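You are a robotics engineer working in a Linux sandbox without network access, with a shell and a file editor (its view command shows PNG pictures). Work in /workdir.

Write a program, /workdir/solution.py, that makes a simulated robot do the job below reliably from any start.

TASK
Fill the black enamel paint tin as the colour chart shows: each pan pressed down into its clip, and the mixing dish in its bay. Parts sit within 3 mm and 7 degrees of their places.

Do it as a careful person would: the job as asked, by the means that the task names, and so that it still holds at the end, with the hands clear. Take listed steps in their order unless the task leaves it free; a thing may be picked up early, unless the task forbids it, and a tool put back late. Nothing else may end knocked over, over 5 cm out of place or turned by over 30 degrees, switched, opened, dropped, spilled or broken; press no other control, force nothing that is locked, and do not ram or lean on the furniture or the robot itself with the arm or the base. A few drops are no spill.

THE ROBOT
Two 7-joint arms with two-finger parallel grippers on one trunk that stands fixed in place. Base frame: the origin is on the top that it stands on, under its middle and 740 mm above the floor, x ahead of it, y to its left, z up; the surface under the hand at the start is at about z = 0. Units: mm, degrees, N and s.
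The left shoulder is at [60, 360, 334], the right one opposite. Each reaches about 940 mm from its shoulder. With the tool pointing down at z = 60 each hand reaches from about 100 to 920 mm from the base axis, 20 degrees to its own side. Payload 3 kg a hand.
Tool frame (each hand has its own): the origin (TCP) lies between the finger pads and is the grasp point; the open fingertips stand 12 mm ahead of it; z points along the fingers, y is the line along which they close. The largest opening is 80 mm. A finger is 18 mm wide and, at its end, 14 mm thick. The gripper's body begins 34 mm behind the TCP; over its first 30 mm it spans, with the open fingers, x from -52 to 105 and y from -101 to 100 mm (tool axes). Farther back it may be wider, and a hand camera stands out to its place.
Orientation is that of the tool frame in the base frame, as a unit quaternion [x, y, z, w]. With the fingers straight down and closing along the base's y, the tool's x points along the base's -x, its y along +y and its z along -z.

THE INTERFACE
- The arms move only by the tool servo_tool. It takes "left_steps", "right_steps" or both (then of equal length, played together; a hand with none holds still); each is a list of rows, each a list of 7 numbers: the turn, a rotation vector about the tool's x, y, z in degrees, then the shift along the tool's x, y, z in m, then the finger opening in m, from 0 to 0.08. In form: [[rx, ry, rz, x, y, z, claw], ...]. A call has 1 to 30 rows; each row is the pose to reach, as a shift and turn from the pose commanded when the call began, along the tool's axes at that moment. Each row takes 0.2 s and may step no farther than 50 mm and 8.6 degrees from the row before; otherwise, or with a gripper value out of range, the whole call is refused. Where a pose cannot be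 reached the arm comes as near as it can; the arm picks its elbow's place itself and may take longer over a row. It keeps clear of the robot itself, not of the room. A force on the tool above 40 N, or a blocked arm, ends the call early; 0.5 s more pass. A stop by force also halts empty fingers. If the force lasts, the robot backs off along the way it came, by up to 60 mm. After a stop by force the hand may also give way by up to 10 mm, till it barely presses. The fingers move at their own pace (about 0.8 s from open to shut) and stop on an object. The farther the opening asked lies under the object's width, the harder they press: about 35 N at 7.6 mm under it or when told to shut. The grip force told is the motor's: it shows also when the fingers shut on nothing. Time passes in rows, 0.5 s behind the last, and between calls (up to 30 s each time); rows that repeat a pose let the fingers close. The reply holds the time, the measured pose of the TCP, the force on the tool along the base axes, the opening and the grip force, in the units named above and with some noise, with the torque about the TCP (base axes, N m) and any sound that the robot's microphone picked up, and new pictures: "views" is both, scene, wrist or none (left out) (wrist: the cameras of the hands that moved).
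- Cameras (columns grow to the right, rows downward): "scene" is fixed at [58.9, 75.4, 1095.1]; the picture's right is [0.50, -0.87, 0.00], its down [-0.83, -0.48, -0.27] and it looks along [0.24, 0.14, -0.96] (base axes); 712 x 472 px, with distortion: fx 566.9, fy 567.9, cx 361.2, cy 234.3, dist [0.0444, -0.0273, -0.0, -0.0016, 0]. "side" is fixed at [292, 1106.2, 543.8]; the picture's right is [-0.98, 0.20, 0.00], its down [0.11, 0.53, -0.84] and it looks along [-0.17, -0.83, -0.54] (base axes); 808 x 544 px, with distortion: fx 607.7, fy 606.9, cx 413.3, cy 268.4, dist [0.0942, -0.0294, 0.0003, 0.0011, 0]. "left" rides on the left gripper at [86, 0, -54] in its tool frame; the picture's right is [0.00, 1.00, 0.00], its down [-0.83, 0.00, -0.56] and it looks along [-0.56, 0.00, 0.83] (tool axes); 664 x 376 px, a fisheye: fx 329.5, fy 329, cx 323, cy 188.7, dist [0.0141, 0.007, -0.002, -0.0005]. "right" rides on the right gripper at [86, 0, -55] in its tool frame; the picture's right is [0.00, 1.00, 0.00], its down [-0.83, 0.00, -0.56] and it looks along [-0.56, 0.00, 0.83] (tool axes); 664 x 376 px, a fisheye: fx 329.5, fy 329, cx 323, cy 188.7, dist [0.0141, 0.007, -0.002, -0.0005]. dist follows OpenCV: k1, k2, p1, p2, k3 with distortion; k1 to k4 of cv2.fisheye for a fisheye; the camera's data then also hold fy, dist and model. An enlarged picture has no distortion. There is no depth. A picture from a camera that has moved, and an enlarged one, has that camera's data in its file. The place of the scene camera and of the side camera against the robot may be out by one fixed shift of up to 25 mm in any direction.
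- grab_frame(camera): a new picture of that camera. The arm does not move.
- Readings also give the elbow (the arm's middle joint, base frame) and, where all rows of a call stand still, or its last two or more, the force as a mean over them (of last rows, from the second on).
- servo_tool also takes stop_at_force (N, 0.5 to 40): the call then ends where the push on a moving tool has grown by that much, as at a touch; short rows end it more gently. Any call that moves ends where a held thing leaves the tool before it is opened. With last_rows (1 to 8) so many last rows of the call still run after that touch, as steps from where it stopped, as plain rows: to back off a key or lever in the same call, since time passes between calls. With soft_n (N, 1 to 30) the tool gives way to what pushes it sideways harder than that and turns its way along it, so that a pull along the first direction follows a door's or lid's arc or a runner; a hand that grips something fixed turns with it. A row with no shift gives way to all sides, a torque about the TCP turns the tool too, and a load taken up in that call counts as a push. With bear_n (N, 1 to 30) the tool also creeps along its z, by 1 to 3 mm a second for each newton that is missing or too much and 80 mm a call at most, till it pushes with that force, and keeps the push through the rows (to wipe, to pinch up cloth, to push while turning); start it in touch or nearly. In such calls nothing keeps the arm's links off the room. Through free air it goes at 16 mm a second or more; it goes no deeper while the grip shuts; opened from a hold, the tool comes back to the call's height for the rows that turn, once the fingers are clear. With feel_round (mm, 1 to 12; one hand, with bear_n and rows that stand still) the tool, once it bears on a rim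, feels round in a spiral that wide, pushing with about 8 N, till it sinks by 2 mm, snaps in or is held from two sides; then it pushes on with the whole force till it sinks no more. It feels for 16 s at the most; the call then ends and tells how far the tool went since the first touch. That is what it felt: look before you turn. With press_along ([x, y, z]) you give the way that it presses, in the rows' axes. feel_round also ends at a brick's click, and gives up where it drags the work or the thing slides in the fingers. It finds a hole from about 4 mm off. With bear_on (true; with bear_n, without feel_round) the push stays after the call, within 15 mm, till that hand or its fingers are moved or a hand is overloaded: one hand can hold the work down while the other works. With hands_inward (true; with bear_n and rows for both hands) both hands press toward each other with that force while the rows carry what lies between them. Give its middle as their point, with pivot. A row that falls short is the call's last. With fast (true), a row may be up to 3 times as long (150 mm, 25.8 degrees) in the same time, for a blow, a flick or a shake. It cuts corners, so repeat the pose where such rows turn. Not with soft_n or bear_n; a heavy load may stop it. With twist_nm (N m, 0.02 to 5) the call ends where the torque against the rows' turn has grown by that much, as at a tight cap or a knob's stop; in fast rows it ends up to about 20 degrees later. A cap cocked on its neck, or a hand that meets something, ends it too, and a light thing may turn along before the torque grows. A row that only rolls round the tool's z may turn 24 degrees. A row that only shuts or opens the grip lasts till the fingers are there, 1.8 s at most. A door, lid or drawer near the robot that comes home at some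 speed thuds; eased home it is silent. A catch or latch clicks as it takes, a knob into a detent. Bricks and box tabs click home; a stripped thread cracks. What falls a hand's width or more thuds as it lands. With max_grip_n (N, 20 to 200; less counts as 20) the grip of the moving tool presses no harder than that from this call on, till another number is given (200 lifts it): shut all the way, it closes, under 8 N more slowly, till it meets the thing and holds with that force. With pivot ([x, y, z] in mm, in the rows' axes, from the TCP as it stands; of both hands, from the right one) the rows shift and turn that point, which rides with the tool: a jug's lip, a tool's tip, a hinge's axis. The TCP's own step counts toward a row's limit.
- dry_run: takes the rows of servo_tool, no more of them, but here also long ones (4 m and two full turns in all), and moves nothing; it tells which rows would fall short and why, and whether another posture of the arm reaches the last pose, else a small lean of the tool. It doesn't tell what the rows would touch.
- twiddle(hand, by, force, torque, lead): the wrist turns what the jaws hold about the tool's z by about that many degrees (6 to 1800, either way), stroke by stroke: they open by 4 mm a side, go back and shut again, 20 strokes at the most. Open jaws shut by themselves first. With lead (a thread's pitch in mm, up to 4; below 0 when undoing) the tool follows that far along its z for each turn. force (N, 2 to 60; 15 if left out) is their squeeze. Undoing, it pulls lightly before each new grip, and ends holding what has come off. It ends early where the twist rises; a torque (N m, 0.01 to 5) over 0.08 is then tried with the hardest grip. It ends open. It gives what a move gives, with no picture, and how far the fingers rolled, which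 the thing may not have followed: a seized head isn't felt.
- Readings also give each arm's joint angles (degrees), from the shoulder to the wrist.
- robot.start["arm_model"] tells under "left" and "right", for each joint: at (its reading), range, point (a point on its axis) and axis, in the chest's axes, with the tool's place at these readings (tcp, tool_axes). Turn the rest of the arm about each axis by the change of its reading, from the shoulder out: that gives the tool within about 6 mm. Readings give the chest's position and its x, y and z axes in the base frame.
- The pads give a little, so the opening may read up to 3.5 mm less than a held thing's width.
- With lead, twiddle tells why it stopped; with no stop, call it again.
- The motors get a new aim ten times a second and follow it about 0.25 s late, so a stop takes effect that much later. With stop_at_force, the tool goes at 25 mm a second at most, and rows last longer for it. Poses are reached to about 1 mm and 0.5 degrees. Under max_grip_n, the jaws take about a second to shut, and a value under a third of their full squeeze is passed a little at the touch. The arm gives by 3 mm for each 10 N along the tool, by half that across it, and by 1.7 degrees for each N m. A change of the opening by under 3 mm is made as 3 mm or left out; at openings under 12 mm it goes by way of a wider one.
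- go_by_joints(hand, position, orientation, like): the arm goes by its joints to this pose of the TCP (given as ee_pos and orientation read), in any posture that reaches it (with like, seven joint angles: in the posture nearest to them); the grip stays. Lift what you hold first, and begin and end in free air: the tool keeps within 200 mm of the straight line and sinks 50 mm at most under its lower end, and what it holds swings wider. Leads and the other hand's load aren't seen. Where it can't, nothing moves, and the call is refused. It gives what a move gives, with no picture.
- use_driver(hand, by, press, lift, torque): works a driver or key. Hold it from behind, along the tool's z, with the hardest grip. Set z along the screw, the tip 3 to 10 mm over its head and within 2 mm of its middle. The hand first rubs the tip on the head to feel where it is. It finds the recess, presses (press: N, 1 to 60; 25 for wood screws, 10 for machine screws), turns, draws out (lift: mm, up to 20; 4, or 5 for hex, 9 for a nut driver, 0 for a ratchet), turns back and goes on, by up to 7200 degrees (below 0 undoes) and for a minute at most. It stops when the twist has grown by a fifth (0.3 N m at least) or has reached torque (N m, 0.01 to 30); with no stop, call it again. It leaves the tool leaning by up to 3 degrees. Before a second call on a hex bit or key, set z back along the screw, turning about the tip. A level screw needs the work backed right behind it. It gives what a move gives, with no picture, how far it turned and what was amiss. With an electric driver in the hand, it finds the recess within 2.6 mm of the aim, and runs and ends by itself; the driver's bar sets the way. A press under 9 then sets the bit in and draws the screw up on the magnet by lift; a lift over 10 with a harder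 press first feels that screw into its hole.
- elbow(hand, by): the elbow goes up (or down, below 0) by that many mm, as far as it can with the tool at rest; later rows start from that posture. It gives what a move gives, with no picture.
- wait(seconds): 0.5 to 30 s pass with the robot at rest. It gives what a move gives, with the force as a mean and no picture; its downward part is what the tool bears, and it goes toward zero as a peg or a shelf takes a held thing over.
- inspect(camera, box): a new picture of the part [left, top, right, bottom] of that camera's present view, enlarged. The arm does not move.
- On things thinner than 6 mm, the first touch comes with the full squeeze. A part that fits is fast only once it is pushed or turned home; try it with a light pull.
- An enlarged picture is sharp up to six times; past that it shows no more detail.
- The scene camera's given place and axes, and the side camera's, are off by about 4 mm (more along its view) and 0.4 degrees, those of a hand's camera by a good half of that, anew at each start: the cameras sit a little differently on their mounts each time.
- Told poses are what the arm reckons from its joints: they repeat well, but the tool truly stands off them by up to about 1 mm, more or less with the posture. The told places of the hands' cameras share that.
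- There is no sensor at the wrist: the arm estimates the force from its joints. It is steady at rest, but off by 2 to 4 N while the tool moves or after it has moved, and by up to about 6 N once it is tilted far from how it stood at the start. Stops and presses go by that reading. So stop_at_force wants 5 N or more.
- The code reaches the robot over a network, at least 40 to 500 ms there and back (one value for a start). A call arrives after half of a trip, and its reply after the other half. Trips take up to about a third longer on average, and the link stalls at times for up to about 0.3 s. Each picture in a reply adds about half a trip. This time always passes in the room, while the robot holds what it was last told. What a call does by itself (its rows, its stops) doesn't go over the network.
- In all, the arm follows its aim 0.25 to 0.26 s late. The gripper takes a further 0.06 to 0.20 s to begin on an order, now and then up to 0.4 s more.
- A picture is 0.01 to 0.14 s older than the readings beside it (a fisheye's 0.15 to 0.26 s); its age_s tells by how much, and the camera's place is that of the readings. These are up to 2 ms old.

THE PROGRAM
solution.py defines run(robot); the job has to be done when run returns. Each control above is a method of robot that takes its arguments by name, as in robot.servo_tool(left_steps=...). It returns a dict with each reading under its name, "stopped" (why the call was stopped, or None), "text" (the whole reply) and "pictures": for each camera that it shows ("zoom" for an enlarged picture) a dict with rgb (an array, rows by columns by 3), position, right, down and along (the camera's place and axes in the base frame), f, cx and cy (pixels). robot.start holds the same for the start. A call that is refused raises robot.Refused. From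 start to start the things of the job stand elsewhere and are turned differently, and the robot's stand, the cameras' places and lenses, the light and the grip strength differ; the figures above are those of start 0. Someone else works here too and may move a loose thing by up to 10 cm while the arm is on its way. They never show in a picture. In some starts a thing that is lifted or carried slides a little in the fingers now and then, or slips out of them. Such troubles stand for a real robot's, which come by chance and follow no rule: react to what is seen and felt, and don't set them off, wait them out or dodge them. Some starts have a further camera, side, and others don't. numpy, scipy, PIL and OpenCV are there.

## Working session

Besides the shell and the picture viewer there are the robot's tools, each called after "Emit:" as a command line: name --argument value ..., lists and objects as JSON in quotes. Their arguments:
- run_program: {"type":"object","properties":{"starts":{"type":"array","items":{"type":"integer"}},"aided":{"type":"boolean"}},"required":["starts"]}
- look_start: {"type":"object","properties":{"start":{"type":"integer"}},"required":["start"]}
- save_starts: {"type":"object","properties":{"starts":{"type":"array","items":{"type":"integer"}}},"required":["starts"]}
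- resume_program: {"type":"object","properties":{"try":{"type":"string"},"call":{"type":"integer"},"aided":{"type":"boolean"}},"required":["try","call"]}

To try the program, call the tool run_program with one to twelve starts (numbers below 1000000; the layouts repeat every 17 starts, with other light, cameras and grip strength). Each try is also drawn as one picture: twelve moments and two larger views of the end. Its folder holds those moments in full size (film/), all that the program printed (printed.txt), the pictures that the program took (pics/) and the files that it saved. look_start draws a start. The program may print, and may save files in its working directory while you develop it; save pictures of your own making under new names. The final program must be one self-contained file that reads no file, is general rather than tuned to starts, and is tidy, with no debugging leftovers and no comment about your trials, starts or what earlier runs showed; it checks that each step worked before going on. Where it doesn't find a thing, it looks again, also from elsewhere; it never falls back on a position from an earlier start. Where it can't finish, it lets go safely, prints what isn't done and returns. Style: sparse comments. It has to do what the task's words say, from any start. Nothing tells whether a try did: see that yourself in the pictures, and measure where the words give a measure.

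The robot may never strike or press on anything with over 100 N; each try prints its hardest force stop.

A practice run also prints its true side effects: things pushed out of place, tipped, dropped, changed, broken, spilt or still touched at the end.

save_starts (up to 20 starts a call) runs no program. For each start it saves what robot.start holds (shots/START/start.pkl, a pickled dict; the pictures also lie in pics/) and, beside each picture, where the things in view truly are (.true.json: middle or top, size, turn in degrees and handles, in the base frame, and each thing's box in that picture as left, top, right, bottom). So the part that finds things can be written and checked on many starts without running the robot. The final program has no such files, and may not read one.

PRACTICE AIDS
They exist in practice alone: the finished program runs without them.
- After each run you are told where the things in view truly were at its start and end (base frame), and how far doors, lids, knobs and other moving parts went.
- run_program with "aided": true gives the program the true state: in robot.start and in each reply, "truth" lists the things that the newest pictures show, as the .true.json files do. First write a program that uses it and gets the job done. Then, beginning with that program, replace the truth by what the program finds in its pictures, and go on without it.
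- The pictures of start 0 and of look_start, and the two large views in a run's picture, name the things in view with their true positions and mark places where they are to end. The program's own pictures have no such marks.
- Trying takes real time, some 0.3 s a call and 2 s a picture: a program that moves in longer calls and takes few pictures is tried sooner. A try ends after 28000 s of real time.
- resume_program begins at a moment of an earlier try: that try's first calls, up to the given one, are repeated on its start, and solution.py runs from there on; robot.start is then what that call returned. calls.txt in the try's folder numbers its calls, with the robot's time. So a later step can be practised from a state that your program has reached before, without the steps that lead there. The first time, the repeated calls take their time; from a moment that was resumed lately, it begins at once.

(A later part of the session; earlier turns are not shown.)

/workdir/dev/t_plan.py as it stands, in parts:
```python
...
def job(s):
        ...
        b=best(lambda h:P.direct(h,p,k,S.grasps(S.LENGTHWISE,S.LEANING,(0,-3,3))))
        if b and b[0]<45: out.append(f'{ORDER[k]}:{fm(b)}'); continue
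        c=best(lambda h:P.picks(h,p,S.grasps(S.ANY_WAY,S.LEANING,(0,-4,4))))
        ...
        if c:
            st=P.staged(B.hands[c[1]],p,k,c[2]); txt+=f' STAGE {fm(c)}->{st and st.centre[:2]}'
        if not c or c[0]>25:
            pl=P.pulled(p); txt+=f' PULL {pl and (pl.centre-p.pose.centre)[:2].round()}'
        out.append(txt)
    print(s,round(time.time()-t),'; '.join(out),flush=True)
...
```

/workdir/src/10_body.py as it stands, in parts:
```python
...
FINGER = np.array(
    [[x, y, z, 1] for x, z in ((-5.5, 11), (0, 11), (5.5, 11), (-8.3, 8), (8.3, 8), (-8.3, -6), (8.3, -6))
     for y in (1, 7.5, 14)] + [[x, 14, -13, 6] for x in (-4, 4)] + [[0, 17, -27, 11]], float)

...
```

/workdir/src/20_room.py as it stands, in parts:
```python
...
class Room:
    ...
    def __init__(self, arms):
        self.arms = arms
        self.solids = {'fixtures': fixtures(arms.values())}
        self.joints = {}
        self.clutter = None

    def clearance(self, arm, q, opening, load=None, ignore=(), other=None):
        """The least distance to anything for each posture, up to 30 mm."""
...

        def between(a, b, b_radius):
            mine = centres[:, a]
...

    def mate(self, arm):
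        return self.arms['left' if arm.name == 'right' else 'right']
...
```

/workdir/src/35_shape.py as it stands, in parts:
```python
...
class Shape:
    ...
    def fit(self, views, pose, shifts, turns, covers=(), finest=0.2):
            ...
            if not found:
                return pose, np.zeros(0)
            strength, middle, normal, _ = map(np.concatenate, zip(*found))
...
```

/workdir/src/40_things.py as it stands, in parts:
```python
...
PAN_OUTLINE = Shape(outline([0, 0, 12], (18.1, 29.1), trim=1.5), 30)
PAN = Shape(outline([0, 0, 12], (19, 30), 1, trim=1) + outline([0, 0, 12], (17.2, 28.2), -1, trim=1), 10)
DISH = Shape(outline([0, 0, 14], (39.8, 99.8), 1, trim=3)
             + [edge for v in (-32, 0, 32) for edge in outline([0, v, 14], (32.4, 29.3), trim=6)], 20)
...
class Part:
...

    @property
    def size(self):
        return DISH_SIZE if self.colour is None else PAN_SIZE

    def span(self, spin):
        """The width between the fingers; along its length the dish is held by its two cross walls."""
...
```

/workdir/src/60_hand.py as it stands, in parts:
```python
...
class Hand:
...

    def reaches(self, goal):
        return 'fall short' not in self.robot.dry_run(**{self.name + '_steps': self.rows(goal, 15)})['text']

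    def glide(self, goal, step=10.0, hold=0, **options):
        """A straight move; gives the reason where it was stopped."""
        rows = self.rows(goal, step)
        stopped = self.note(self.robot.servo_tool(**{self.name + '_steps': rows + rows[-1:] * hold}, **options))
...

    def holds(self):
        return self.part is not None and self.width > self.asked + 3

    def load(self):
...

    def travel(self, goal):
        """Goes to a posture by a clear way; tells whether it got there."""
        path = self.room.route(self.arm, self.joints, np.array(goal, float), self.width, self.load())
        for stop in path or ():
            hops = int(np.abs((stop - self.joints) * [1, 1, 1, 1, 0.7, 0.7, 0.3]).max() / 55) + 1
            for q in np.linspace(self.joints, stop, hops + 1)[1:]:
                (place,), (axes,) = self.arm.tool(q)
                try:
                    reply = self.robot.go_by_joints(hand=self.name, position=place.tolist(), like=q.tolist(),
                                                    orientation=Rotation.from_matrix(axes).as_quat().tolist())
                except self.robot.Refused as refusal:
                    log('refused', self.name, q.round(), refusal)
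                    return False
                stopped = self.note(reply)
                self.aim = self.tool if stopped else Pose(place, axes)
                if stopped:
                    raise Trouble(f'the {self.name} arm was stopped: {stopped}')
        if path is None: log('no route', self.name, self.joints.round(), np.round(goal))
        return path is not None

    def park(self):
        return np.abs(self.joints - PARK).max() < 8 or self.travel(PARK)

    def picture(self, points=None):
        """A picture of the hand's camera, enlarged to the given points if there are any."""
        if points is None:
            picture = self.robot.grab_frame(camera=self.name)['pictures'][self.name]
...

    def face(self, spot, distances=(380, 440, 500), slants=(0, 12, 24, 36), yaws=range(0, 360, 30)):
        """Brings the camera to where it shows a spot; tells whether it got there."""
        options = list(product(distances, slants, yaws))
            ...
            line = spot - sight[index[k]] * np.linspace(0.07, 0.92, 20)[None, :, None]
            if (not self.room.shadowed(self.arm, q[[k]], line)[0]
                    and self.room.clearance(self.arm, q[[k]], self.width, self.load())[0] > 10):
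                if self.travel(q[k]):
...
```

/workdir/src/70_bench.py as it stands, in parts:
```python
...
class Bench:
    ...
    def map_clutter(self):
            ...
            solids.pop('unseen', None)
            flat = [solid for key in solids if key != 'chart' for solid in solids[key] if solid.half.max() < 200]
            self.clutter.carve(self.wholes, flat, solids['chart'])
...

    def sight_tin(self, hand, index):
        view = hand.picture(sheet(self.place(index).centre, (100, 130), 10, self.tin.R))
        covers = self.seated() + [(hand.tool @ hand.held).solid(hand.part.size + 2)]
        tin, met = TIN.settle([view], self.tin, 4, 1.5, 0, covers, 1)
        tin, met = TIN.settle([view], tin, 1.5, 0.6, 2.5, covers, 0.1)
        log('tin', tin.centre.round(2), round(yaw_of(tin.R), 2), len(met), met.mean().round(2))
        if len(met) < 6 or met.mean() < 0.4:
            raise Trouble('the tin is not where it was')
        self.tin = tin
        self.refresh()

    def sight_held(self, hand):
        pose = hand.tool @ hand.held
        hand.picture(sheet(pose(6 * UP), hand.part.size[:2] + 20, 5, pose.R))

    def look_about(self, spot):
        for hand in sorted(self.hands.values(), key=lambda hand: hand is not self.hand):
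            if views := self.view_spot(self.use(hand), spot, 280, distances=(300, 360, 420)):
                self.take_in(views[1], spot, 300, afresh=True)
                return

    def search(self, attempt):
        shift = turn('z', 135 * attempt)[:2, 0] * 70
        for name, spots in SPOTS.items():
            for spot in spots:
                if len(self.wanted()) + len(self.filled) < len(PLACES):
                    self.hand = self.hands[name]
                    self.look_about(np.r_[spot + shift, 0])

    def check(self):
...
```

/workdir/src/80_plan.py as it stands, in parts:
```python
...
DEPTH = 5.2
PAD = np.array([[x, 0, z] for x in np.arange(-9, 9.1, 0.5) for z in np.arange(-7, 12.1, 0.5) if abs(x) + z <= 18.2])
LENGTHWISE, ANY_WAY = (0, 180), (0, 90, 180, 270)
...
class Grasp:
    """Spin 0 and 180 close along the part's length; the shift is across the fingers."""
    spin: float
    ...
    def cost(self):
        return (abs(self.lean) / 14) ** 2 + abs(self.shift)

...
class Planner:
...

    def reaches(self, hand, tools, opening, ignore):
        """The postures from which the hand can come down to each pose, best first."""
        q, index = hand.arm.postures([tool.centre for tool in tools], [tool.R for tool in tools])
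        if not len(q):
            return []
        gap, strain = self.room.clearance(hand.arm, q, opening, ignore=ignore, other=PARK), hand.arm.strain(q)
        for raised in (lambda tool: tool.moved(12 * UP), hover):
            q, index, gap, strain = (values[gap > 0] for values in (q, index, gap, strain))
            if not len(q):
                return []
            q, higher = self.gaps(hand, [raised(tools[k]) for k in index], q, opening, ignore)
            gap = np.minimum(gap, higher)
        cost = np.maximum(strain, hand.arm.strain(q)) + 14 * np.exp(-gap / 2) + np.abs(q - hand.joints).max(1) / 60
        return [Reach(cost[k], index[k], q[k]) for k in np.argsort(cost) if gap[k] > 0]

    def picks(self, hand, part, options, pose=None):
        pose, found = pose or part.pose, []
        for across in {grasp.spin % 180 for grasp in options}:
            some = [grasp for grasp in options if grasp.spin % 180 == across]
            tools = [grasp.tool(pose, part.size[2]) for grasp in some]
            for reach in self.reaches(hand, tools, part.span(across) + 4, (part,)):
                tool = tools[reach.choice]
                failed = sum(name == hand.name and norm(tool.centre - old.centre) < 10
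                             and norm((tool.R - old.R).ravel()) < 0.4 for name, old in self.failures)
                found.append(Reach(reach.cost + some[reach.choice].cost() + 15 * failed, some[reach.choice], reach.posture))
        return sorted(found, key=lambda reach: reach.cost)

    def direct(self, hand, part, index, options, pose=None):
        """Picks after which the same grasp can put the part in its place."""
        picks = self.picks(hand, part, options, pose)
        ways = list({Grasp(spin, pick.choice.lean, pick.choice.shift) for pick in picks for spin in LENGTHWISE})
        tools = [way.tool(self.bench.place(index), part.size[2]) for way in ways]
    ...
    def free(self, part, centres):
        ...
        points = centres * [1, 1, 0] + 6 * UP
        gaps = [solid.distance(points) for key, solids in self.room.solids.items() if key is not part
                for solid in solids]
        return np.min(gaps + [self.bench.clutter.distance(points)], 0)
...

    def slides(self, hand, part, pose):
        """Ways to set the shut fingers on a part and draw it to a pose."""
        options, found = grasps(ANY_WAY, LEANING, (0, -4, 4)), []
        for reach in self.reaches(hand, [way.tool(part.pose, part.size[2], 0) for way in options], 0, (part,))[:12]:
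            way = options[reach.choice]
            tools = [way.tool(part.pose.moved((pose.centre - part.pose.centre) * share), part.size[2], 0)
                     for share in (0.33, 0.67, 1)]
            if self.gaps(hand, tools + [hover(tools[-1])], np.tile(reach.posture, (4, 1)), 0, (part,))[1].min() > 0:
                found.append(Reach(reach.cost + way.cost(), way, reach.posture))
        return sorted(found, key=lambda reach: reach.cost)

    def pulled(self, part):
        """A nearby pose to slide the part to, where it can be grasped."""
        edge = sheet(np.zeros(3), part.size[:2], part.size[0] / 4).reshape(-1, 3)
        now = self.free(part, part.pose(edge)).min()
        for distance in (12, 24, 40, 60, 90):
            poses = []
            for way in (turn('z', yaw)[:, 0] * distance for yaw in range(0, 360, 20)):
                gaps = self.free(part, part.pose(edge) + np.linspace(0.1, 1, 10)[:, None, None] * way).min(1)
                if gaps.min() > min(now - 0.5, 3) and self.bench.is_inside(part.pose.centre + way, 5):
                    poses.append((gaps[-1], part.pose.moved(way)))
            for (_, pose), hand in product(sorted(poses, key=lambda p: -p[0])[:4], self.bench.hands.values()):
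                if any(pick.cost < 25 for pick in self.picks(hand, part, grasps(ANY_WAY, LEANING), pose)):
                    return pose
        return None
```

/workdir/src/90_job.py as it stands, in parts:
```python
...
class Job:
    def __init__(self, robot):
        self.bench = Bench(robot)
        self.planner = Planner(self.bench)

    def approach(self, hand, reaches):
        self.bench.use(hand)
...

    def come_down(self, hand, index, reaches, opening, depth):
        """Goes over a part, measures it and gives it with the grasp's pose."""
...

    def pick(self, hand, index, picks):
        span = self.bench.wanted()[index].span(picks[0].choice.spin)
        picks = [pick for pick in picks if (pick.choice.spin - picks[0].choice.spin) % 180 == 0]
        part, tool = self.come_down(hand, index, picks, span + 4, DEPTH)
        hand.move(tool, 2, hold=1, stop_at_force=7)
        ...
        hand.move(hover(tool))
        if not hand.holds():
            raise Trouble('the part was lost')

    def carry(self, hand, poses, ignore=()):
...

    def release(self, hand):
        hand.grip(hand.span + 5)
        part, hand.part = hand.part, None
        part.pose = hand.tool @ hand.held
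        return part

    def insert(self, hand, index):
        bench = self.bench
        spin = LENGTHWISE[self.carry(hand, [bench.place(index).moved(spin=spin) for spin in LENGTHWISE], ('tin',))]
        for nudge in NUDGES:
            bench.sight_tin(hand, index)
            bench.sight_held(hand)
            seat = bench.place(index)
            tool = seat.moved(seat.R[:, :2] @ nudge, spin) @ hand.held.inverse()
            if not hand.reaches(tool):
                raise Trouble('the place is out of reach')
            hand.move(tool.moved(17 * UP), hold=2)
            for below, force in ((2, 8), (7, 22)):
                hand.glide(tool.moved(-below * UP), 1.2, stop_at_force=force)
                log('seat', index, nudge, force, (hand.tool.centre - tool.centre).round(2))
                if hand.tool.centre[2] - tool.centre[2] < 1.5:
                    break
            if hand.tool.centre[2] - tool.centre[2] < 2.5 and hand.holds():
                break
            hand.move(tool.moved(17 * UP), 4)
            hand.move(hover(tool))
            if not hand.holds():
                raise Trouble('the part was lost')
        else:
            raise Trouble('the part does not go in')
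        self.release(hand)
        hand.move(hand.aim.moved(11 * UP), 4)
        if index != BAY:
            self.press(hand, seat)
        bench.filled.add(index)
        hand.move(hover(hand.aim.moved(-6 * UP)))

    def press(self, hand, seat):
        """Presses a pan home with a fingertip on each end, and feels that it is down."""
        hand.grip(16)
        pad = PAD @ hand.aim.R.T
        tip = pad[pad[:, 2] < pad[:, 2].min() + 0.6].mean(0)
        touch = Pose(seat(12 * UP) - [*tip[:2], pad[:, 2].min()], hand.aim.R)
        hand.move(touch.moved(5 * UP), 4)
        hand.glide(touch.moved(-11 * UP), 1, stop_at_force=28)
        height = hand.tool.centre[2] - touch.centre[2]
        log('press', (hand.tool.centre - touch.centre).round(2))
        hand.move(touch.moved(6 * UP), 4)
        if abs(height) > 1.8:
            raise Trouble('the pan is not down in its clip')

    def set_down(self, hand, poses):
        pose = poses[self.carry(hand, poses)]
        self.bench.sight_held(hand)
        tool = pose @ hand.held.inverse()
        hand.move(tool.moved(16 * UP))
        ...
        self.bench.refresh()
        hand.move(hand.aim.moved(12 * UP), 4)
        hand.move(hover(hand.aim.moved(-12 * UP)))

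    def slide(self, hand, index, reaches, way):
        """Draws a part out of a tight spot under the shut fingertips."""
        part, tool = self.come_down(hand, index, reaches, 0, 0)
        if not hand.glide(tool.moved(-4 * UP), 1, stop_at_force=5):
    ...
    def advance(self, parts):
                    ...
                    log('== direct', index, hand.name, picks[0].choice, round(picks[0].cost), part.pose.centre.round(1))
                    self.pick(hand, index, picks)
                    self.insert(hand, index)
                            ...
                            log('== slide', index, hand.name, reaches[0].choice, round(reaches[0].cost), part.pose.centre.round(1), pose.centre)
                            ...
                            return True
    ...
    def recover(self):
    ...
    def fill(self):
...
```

```bash
cd /workdir; cat > dev/ed.py <<'E'
import re
def sub(f,a,b):
    p='/workdir/src/'+f; s=open(p).read(); assert s.count(a)>=1,(f,a[:60]); open(p,'w').write(s.replace(a,b))
def fn(f,name,new):
    """replace a method/function (by name) with new text"""
    p='/workdir/src/'+f; s=open(p).read(); m=re.search(r'^( *)def '+name+r'\(',s,re.M); assert m,(f,name)
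    e=re.search(r'\n\n+(?= {0,%d}\S)|\n*\Z'%len(m[1]),s[m.start():]); end=m.start()+e.start()
    open(p,'w').write(s[:m.start()]+new.strip('\n')+s[end:] if new.strip() else s[:m.start()].rstrip('\n')+s[end:])
E
python3 - <<'E'
import sys; sys.path.insert(0,'dev')
from ed import *
sub('10_body.py',"""    [[x, y, z, 1] for x, z in ((-5.5, 11), (0, 11), (5.5, 11), (-8.3, 8), (8.3, 8), (-8.3, -6), (8.3, -6))
     for y in (1, 7.5, 14)]""","""    [[x, y, z, 1] for x, z in ((-8.2, 11.2), (0, 11.2), (8.2, 11.2), (-8.2, 3), (8.2, 3), (-8.2, -6), (8.2, -6))
     for y in (1, 7.5, 14)]""")
sub('20_room.py',"""        self.solids = {'fixtures': fixtures(arms.values())}
        self.joints = {}
""","""        # The arms' own control holds the hands this far off their bases.
        bases = [Solid(arm.foot + 75 * UP, (204, 204, 160), rounding=102) for arm in arms.values()]
        self.solids = {'fixtures': fixtures(arms.values()), 'bases': bases}
        self.joints, self.refused = {}, []
""")
s=open('src/20_room.py').read()
a=s.index("    def clearance("); b=s.index("        def between(")
s=s[:a]+'''    def gaps(self, centres, radius, ignore=()):
        """The least distance to any thing for each row of balls, up to 30 mm."""
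        points, size = centres.reshape(-1, 3), np.tile(radius + 2 * (radius > 5), len(centres))
        gap = np.minimum(points[:, 2] - size - 0.5, 30)
        low = np.flatnonzero(points[:, 2] - size < 60)
        for key, solids in self.solids.items():
            for solid in () if key in ignore else solids:
                reach = np.abs(solid.R) @ solid.half + solid.margin + 30
                near = low if solid.centre[2] + reach[2] < 60 else np.arange(len(points))
                near = near[(np.abs(points[near] - solid.centre) < reach + size[near, None]).all(1)]
                gap[near] = np.minimum(gap[near], solid.distance(points[near]) - size[near])
        if self.clutter is not None:
            gap = np.minimum(gap, self.clutter.distance(points) - size)
        return gap.reshape(len(centres), -1).min(1)

    def hand_gaps(self, tools, opening, ignore=()):
        balls = hand_balls(opening)
        return self.gaps(np.array([tool(balls[:, :3]) for tool in tools]), balls[:, 3], ignore)

    def clearance(self, arm, q, opening, load=None, ignore=(), other=None):
        """The least distance to the things and to the robot itself for each posture."""
        place, axes = arm.tool(q)
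        hand = hand_balls(opening) if load is None else np.concatenate([hand_balls(opening), load])
        body = arm.balls(q)
        centres = np.concatenate([body, place[:, None] + hand[:, :3] @ axes.transpose(0, 2, 1)], 1)
        radius = np.concatenate([arm.body[:, 3], hand[:, 3]])
        link = np.concatenate([arm.link, np.full(len(hand), 7)])
        gap = self.gaps(centres[:, link > 2], radius[link > 2], ignore)

'''+s[b:]
s=s.replace('''    def mate(self, arm):''','''    def was_refused(self, arm, q):
        return any(name == arm.name and np.abs(q - old).max() < 12 for name, old in self.refused)

    def mate(self, arm):''')
open('src/20_room.py','w').write(s)

sub('40_things.py',"""PAN = Shape(outline([0, 0, 12], (19, 30), 1, trim=1) + outline([0, 0, 12], (17.2, 28.2), -1, trim=1), 10)
""","""PAN = Shape(outline([0, 0, 12], (18.8, 29.7), 1, trim=1) + outline([0, 0, 12], (17, 27.9), -1, trim=1), 10)
HELD_PAN = Shape(outline([0, 0, 12], (17, 27.9), -1, trim=1.5) + outline([0, 0, 12], (19, 30), sides='x', trim=3), 7)
""")
sub('40_things.py',"""    def span(self, spin):""","""    @property
    def shape(self):
        return DISH if self.colour is None else PAN

    def span(self, spin):""")
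sub('35_shape.py',"return pose, np.zeros(0)","return pose, np.zeros(1)")

fn('60_hand.py','travel','''
    def travel(self, goal):
        """Goes to a posture by a clear way; tells whether it got there."""
        path = self.room.route(self.arm, self.joints, np.array(goal, float), self.width, self.load())
        if path is None: log('no route', self.name, self.joints.round(), np.round(goal))
        for stop in path or ():
            hops = int(np.abs((stop - self.joints) * [1, 1, 1, 1, 0.7, 0.7, 0.3]).max() / 55) + 1
            if not all(self.hop(q) for q in np.linspace(self.joints, stop, hops + 1)[1:]):
                self.room.refused.append((self.name, goal))
                return False
        return path is not None

    def hop(self, q, splits=2):
        goal = Pose(*(values[0] for values in self.arm.tool(q)))
        try:
            reply = self.robot.go_by_joints(hand=self.name, position=goal.centre.tolist(), like=q.tolist(),
                                            orientation=Rotation.from_matrix(goal.R).as_quat().tolist())
        except self.robot.Refused as refusal:
            log('refused', self.name, q.round(), 'from', self.joints.round(), splits)
            return splits > 0 and self.hop((self.joints + q) / 2, splits - 1) and self.hop(q, splits - 1)
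        stopped = self.note(reply)
        self.aim = self.tool if stopped else goal
        if stopped:
            raise Trouble(f'the {self.name} arm was stopped: {stopped}')
        return True
''')
sub('60_hand.py',"""            if (not self.room.shadowed(self.arm, q[[k]], line)[0]
""","""            if (not self.room.was_refused(self.arm, q[k]) and not self.room.shadowed(self.arm, q[[k]], line)[0]
""")
fn('60_hand.py','reaches','''
    def reaches(self, goal):
        text = self.robot.dry_run(**{self.name + '_steps': self.rows(goal, 15)})['text']
        if 'fall short' in text: log('dry', text[-200:])
        return 'fall short' not in text
''')
sub('60_hand.py',"""    def holds(self):
        return self.part is not None and self.width > self.asked + 3
""","""    def holds(self):
        return self.width > self.asked + 3
""")

fn('70_bench.py','sight','''
    def measure(self, view, part, shift):
        """Fits a part anew near where it is known to lie; tells whether it is there."""
        others = [other.pose.solid(other.size) for other in self.loose if other is not part]
        pose, _ = part.shape.settle([view], part.pose, shift, 8, 0, others, 0.8)
        pose, met = part.shape.settle([view], pose, 1.5, 2, 7, others, 0.1)
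        level = min((0, TRAY), key=lambda level: abs(level - pose.centre[2]))
        log('sight', part.pose.centre.round(1), pose.centre.round(2), round(yaw_of(pose.R), 1), len(met), met.mean().round(2))
        if len(met) < 0.7 * len(part.shape.sign) or met.mean() < 0.55:
            return False
        if abs(level - pose.centre[2]) < 2.5:
            pose, _ = part.shape.settle([view], Pose(view.slide(pose(12 * UP), level + 12) - 12 * UP, pose.R), 1, 1, 0, others, 0.1)
        part.pose, part.blur = pose, blur_at(view, pose)
        return True

    def sight(self, hand, part):
        """Measures a part from close by, and its neighbours with it."""
        view = hand.picture(sheet(part.pose(12 * UP), part.size[:2] + 50, 10, part.pose.R))
        if not self.measure(view, part, 7):
            raise Trouble('the part is not where it was')
        for other in self.loose:
            if other is not part and norm(other.pose.centre - part.pose.centre) < 60:
                self.measure(view, other, 4)
        self.refresh()
''')
fn('70_bench.py','sight_tin','''
    def sight_tin(self, hand, index):
        view = hand.picture(sheet(self.place(index).centre, (100, 130), 10, self.tin.R))
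        covers = self.seated() + [(hand.tool @ hand.held).solid(hand.part.size + 2)]
        tin, met = TIN.settle([view], self.tin, 4, 1.5, 0, covers, 0.1)
        log('tin', tin.centre.round(2), round(yaw_of(tin.R), 2), len(met), met.mean().round(2))
        if len(met) < 6 or met.mean() < 0.38:
            raise Trouble('the tin is not where it was')
        self.tin = tin
        self.refresh()
''')
fn('70_bench.py','sight_held','''
    def sight_held(self, hand):
        """Finds whether the part has slid in the fingers."""
        pose, shape = hand.tool @ hand.held, DISH if hand.part.colour is None else HELD_PAN
        view = hand.picture(sheet(pose(6 * UP), hand.part.size[:2] + 25, 5, pose.R))
        view.hidden &= hand.part.colour is None
        top, closing = Pose(pose(12 * UP), pose.R), hand.tool.R[:, 1]
        sight = (top.centre - view.origin) / norm(top.centre - view.origin)
        shifts = np.array([np.cross(sight, closing), sight])
        near, met = shape.fit([view], pose, [*shifts, closing], [2 * closing], finest=0.1)
        fits = [shape.fit([view], Pose(top.centre - 12 * R[:, 2], R), [*5 * shifts, closing], [7 * closing], finest=0.1)
                for R in Rotation.from_rotvec(np.outer((0, -12, 12, -24, 24), closing), degrees=True).as_matrix() @ pose.R]
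        far, best = max(fits, key=lambda fit: fit[1].sum())
        def show(p): return (hand.tool.R.T @ (p.centre - pose.centre)).round(1), round(Rotation.from_matrix(p.R @ pose.R.T).as_rotvec(degrees=True) @ closing, 1)
        log('held', *show(near), met.mean().round(2), *show(far), best.mean().round(2), 'SLID' * int(best.mean() > met.mean() + 0.08))
        if best.mean() > met.mean() + 0.08:
            hand.held = hand.tool.inverse() @ far
''')
sub('70_bench.py',"""            flat = [solid for key in solids if key != 'chart' for solid in solids[key] if solid.half.max() < 200]""",
"""            flat = [solid for key in solids.keys() - {'chart', 'bases'} for solid in solids[key] if max(solid.half) < 200]""")
fn('70_bench.py','look_about','''
    def look_about(self, spot):
        for hand in sorted(self.hands.values(), key=lambda hand: hand is not self.hand):
            if views := self.view_spot(self.use(hand), spot, 280, distances=(300, 360, 420)):
                self.take_in(views[1], spot, 300, afresh=True)
                return
''')

sub('80_plan.py',"PAD = np.array([[x, 0, z] for x in np.arange(-9, 9.1, 0.5) for z in np.arange(-7, 12.1, 0.5) if abs(x) + z <= 18.2])",
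 "PAD = sheet(np.array([0, 0, 2.7]), (18, 19), 0.5, turn('x', 90)).reshape(-1, 3)")
sub('80_plan.py','''    """Spin 0 and 180 close along the part's length; the shift is across the fingers."""''','''    """Spin 0 and 180 close along the part's length; the shift is toward the hand's back."""''')
sub('80_plan.py',"return (abs(self.lean) / 14) ** 2 + abs(self.shift)","return (self.lean / 12) ** 2 + abs(self.shift)")
fn('80_plan.py','reaches','''
    def reaches(self, hand, tools, opening, ignore):
        """The postures from which the hand can come down to each pose, best first."""
        near_base = self.room.hand_gaps(tools, opening, ignore) < 0
        loosely = (*ignore, 'bases')
        hovers = [hover(tool) for tool in tools]
        fit = np.flatnonzero((self.room.hand_gaps(tools, opening, loosely) > 0) & (self.room.hand_gaps(hovers, opening, ignore) > 0))
        if not len(fit):
            return []
        q, index = hand.arm.postures([tools[k].centre for k in fit], [tools[k].R for k in fit])
        index, gap, strain = fit[index], np.full(len(q), 30.0), hand.arm.strain(q)
        for poses in (tools, [tool.moved(12 * UP) for tool in tools], hovers):
            q, index, gap, strain = (values[gap > 0] for values in (q, index, gap, strain))
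            if not len(q):
                return []
            q, here = self.gaps(hand, [poses[k] for k in index], q, opening, ignore if poses is hovers else loosely)
            gap = np.minimum(gap, here)
        failed = [sum(name == hand.name and norm(tools[k].centre - old.centre) < 10
                      and norm((tools[k].R - old.R).ravel()) < 0.4 for name, old in self.failures) for k in index]
        cost = (np.maximum(strain, hand.arm.strain(q)) + 14 * np.exp(-gap / 2) + np.abs(q - hand.joints).max(1) / 60
                + 10 * near_base[index] + 15 * np.array(failed))
        return [Reach(cost[k], index[k], q[k]) for k in np.argsort(cost)
                if gap[k] > 0 and not self.room.was_refused(hand.arm, q[k])]

    def ways(self, hand, part, options, pose, opening, depth=DEPTH, ignore=None):
        """The same for grasps of a part in some pose."""
        tools = [grasp.tool(pose, part.size[2], depth) for grasp in options]
        found = [Reach(reach.cost + options[reach.choice].cost(), options[reach.choice], reach.posture)
                 for reach in self.reaches(hand, tools, opening, ignore or (part,))]
        return sorted(found, key=lambda reach: reach.cost)
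''')
fn('80_plan.py','picks','''
    def picks(self, hand, part, options, pose=None):
        found = [reach for across in {grasp.spin % 180 for grasp in options}
                 for reach in self.ways(hand, part, [grasp for grasp in options if grasp.spin % 180 == across],
                                        pose or part.pose, part.span(across) + 4)]
        return sorted(found, key=lambda reach: reach.cost)
''')
fn('80_plan.py','slides','''
    def slides(self, hand, part, pose):
        """Ways to set the shut fingers on a part and draw it to a pose."""
        found = []
        for leans, shifts in (((0, 20, -20, 40), (0,)), ((30, 50, 57), (0, 5))):
            for reach in self.ways(hand, part, grasps(range(0, 360, 15), leans, shifts), part.pose, 0, 0)[:12]:
                tools = [reach.choice.tool(part.pose.moved((pose.centre - part.pose.centre) * share), part.size[2], 0)
                         for share in (0.33, 0.67, 1)]
                postures = np.tile(reach.posture, (4, 1))
                if self.gaps(hand, tools + [hover(tools[-1])], postures, 0, (part, 'bases'))[1].min() > 0:
                    found.append(reach)
        return sorted(found, key=lambda reach: reach.cost)
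''')
sub('80_plan.py',"""        gaps = [solid.distance(points) for key, solids in self.room.solids.items() if key is not part
                for solid in solids]""","""        gaps = [solid.distance(points) for key, solids in self.room.solids.items() if key not in (part, 'bases')
                for solid in solids]""")
sub('80_plan.py',"""            for (_, pose), hand in product(sorted(poses, key=lambda p: -p[0])[:4], self.bench.hands.values()):
                if any(pick.cost < 25 for pick in self.picks(hand, part, grasps(ANY_WAY, LEANING), pose)):
                    return pose""","""            found = [(picks[0].cost, pose) for pose, hand in product(poses, self.bench.hands.values())
                     if (picks := self.picks(hand, part, grasps(ANY_WAY, LEANING), pose)) and picks[0].cost < 22]
            if found:
                return min(found, key=lambda pair: pair[0])[1]""")
sub('80_plan.py',"poses.append((gaps[-1], part.pose.moved(way)))","poses.append(part.pose.moved(way))")
sub('80_plan.py',"for distance in (12, 24, 40, 60, 90):","for distance in (15, 30, 50, 75, 105):")
sub('80_plan.py',"range(0, 360, 20)):\n                gaps","range(0, 360, 30)):\n                gaps")
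sub('80_plan.py',"self.bench.is_inside(part.pose.centre + way, 5)","self.bench.is_inside(part.pose.centre + way, 25)")

fn('90_job.py','come_down','''
    def come_down(self, hand, part, reaches, opening, depth):
        """Goes over a part, measures it and gives the tool's pose for the grasp."""
        hand.grip(opening)
        grasp = self.approach(hand, reaches)
        self.attempt = (hand.name, grasp.tool(part.pose, part.size[2], depth))
        self.bench.sight(hand, part)
        for shift in (0, 1.5, -1.5):
            tool = Grasp(grasp.spin, grasp.lean, grasp.shift + shift).tool(part.pose, part.size[2], depth)
            if self.planner.gaps(hand, [tool], hand.joints[None], opening, (part, 'bases'))[1][0] > 0 and hand.reaches(tool):
                hand.move(tool.moved(12 * UP), hold=1)
                return tool
        raise Trouble('there is no room for the fingers')
''')
sub('90_job.py',"""    def pick(self, hand, index, picks):
        span = self.bench.wanted()[index].span(picks[0].choice.spin)""","""    def pick(self, hand, part, picks):
        span = part.span(picks[0].choice.spin)""")
sub('90_job.py',"part, tool = self.come_down(hand, index, picks, span + 4, DEPTH)","tool = self.come_down(hand, part, picks, span + 4, DEPTH)")
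sub('90_job.py',"self.pick(hand, index,","self.pick(hand, part,")
sub('90_job.py',"def slide(self, hand, index, reaches, way):","def slide(self, hand, part, reaches, way):")
sub('90_job.py',"part, tool = self.come_down(hand, index, reaches, 0, 0)","tool = self.come_down(hand, part, reaches, 0, 0)")
sub('90_job.py',"self.slide(hand, index,","self.slide(hand, part,")
sub('90_job.py',"self.planner = Planner(self.bench)\n","self.planner = Planner(self.bench)\n        self.attempt = None\n")
sub('90_job.py',"""        if not hand.holds():
            raise Trouble('the part was lost')
        return choice""","""        self.attempt = (hand.name, tools[choice])
        if not hand.holds():
            raise Trouble('the part was lost')
        return choice""")
fn('90_job.py','release','''
    def release(self, hand):
        """Eases off any push, lets go and lifts the fingers clear."""
        rest = Pose(hand.aim.centre * [1, 1, 0] + hand.tool.centre[2] * UP, hand.aim.R)
        if rest.centre[2] > hand.aim.centre[2] + 1:
            hand.glide(rest, 3)
        hand.grip(hand.span + 5)
        part, hand.part = hand.part, None
        part.pose = hand.tool @ hand.held
        hand.move(rest.moved(12 * UP), 4)
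        return part
''')
fn('90_job.py','insert','''
    def insert(self, hand, index):
        bench = self.bench
        spin = LENGTHWISE[self.carry(hand, [bench.place(index).moved(spin=spin) for spin in LENGTHWISE], ('tin',))]
        for nudge in NUDGES:
            bench.sight_tin(hand, index)
            bench.sight_held(hand)
            seat = bench.place(index)
            tool = seat.moved(seat.R[:, :2] @ nudge, spin) @ hand.held.inverse()
            if self.planner.gaps(hand, [tool], hand.joints[None], hand.span, ('tin', 'bases'))[1][0] < 0 or not hand.reaches(tool):
                raise Trouble('the place is out of reach')
            hand.move(tool.moved(17 * UP), hold=2)
            for below, force in ((2, 8), (9, 20)):
                hand.glide(tool.moved(-below * UP), 1.2, stop_at_force=force)
                height = hand.tool.centre[2] - tool.centre[2]
                log('seat', index, nudge, force, (hand.tool.centre - tool.centre).round(2))
                if height > 8:
                    raise Trouble('something lies in the place')
                if height < 1.5:
                    break
            if height < 2.5 and hand.holds():
                break
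            hand.move(tool.moved(17 * UP), 4)
            hand.move(hover(tool))
            if not hand.holds():
                raise Trouble('the part was lost')
        else:
            raise Trouble('the part does not go in')
        self.release(hand)
        if index != BAY:
            self.press(hand, seat)
        bench.filled.add(index)
        hand.move(hover(tool))
''')
fn('90_job.py','press','''
    def press(self, hand, seat):
        """Presses a pan home with a fingertip on each end, and feels that it is down."""
        hand.grip(16)
        if hand.holds():
            hand.grip(hand.span + 5)
            raise Trouble('the pan stands up between the fingers')
        pad = PAD @ hand.aim.R.T
        tip = pad[pad[:, 2] < pad[:, 2].min() + 0.6].mean(0)
        touch = Pose(seat(12 * UP) - [*tip[:2], pad[:, 2].min()], hand.aim.R)
        hand.move(touch.moved(5 * UP), 4)
        hand.glide(touch.moved(-16 * UP), 1.2, stop_at_force=28)
        height = hand.tool.centre[2] - touch.centre[2]
        log('press', (hand.tool.centre - touch.centre).round(2))
        hand.move(touch.moved(6 * UP), 4)
        if abs(height) > 1.8:
            raise Trouble('the pan is not down in its clip')
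''')
sub('90_job.py',"""        hand.move(hand.aim.moved(12 * UP), 4)
        hand.move(hover(hand.aim.moved(-12 * UP)))""","""        hand.move(hover(hand.aim.moved(-12 * UP)))""")
sub('90_job.py',"""            hand.glide(hand.aim.moved(12 * UP), 4)
            hand.glide(hover(hand.aim.moved(-6 * UP)))
        if hand.holds():""","""            hand.glide(hand.tool.moved(14 * UP), 4)
            hand.glide(hover(hand.aim.moved(-6 * UP)))
        if hand.part and hand.holds():""")
sub('90_job.py',"""                log('TROUBLE', trouble)
                troubled = True""","""                log('TROUBLE', trouble)
                if too_many(): return
                self.planner.failures += [self.attempt] * bool(self.attempt)
                self.attempt, troubled = None, True""")
E
cat >> dev/hooks.py <<'E'
_troubles = [0]
def too_many():
    _troubles[0] += 1
    return _troubles[0] > 12
E
python3 - <<'E'
s=open('/workdir/dev/t_plan.py').read()
s=s.replace("""pl=P.pulled(p); txt+=f' PULL {pl and (pl.centre-p.pose.centre)[:2].round()}'""","""pl=P.pulled(p); txt+=f' PULL {pl and (pl.centre-p.pose.centre)[:2].round()}'
            if pl: e=best(lambda h:P.slides(h,p,pl)); txt+=f' by {e and fm(e)}'""").replace("if b and b[0]<45: out.append(f'{ORDER[k]}:{fm(b)}'); continue","if b and b[0]<38: continue").replace("txt+=f' STAGE {fm(c)}->{st and st.centre[:2]}'","txt+=f' STAGE {fm(c)}'+('' if st else ' NOWHERE')")
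open('/workdir/dev/t_plan.py','w').write(s)
E
time python3 dev/t_plan.py | sed 's/:None//g'
```

```text
1 11 cobalt[ 258. -268.] STAGE l3/270,-10,0; teal[358. 569.] STAGE l20/270,40,4; ochre[234. 436.]:r41/180,50,0 STAGE l17/270,40,0; maroon[122.  52.] STAGE r7/90,-10,0
0 17 sky[447.  97.] PULL [  0. -15.] by r6/0,20,0; ochre[259. 679.]:l50/180,50,0 STAGE l37/270,50,4 PULL [-15.   0.] by l15/45,-20,0; black[ 268. -196.] STAGE l5/270,-20,0
2 12 orange[ 76. 467.] PULL [65. 38.] by None; violet[ 84. 103.] STAGE r6/270,20,0; forest[79. 35.] STAGE r16/270,40,0; ochre[112. 236.]:r41/180,50,0 STAGE r9/270,-20,-4; white[ 256. -254.] STAGE l2/270,0,0
6 9 cobalt[ 361. -270.] STAGE l5/270,-20,0; white[ 443. -124.] STAGE r8/270,-10,4
3 15 scarlet[ 314. -329.] STAGE l7/90,-20,0; teal[252. 333.]:l40/0,50,-3 STAGE r5/90,-10,0; lime[165. 444.] PULL [75.  0.] by None; forest[ 294. -162.] STAGE l2/270,0,0; white[  87. -239.] PULL [15. 26.] by r28/345,57,0
9 8 orange[268. 679.] STAGE l11/270,-10,0
7 15 orange[241. 411.] STAGE l41/270,20,0 PULL [  0. -15.] by r7/240,20,0; forest[ 399. -334.] STAGE l3/90,0,0; maroon[ 170. -118.] STAGE l2/90,0,0; dish[ 273. -385.] PULL [ 0. 15.] by l10/120,-20,0
11 13 lemon[137. 433.] PULL [65. 38.] by None; sky[ 295. -368.] PULL [15. 26.] by l30/315,50,0; lime[268. 477.] STAGE l18/270,-10,0; sienna[ 76. 141.] STAGE r5/90,-10,0; maroon[ 450. -108.] STAGE r3/270,0,0
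14 18 lemon[163. 287.]:r43/180,40,0 STAGE r30/180,40,0 PULL [15.  0.] by r28/135,50,5; teal[351. 763.] STAGE l15/90,-20,-4; ochre[430. 649.]:l45/0,40,3 STAGE l2/180,0,0; grey[ 21. 696.] PULL [ 26. -15.] by l23/255,50,0
16 12 lemon[216. 338.]:l56/0,50,3 STAGE r6/90,-10,0; orange[329. 586.] STAGE l22/90,-20,-4; violet[ 409. -260.] STAGE l2/90,0,0; cobalt[ 350. -299.] STAGE r39/90,50,4 PULL [ 8. 13.] by r15/30,40,0
real	1m6.133s
user	1m53.292s
sys	0m1.255s
```

```bash
cd /workdir && ls && wc -l src/*.py && cat dev/build.sh && cat dev/hooks.py
```

```text
__pycache__
dev
pics
runs
shots
solution.py
src
start0
v
   36 src/00_head.py
  150 src/10_body.py
  139 src/20_room.py
   58 src/30_camera.py
  120 src/35_shape.py
  144 src/40_things.py
   69 src/45_clutter.py
  153 src/60_hand.py
  209 src/70_bench.py
  157 src/80_plan.py
  228 src/90_job.py
 1463 total
#!/bin/bash
# dev build: build.sh [extra main file]
cd /workdir; cat src/*.py dev/hooks.py "$@" > solution.py; python3 -m py_compile solution.py && echo built
import pickle, time
np.set_printoptions(suppress=True, linewidth=200)
_count = [0]
def log(*a):
    with open('log.txt', 'a') as f: print(*a, file=f)
def keep(hand, view, picture):
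    _count[0] += 1
    pic = dict(picture); ok, pic['rgb'] = cv2.imencode('.png', np.ascontiguousarray(pic['rgb'][..., ::-1]))
    held = hand.held and (hand.held.centre, hand.held.R)
    pickle.dump(dict(pic=pic, hand=hand.name, place=hand.tool.centre, axes=hand.tool.R, width=hand.width, joints=dict(hand.room.joints),
                     origin=view.origin, vaxes=view.axes, hidden=np.packbits(view.hidden), held=held), open(f'k{_count[0]:03d}.pkl', 'wb'))
    log('picture', _count[0], hand.name, 'zoom' if view.fisheye is None else 'whole')
_troubles = [0]
def too_many():
    _troubles[0] += 1
    return _troubles[0] > 12
```

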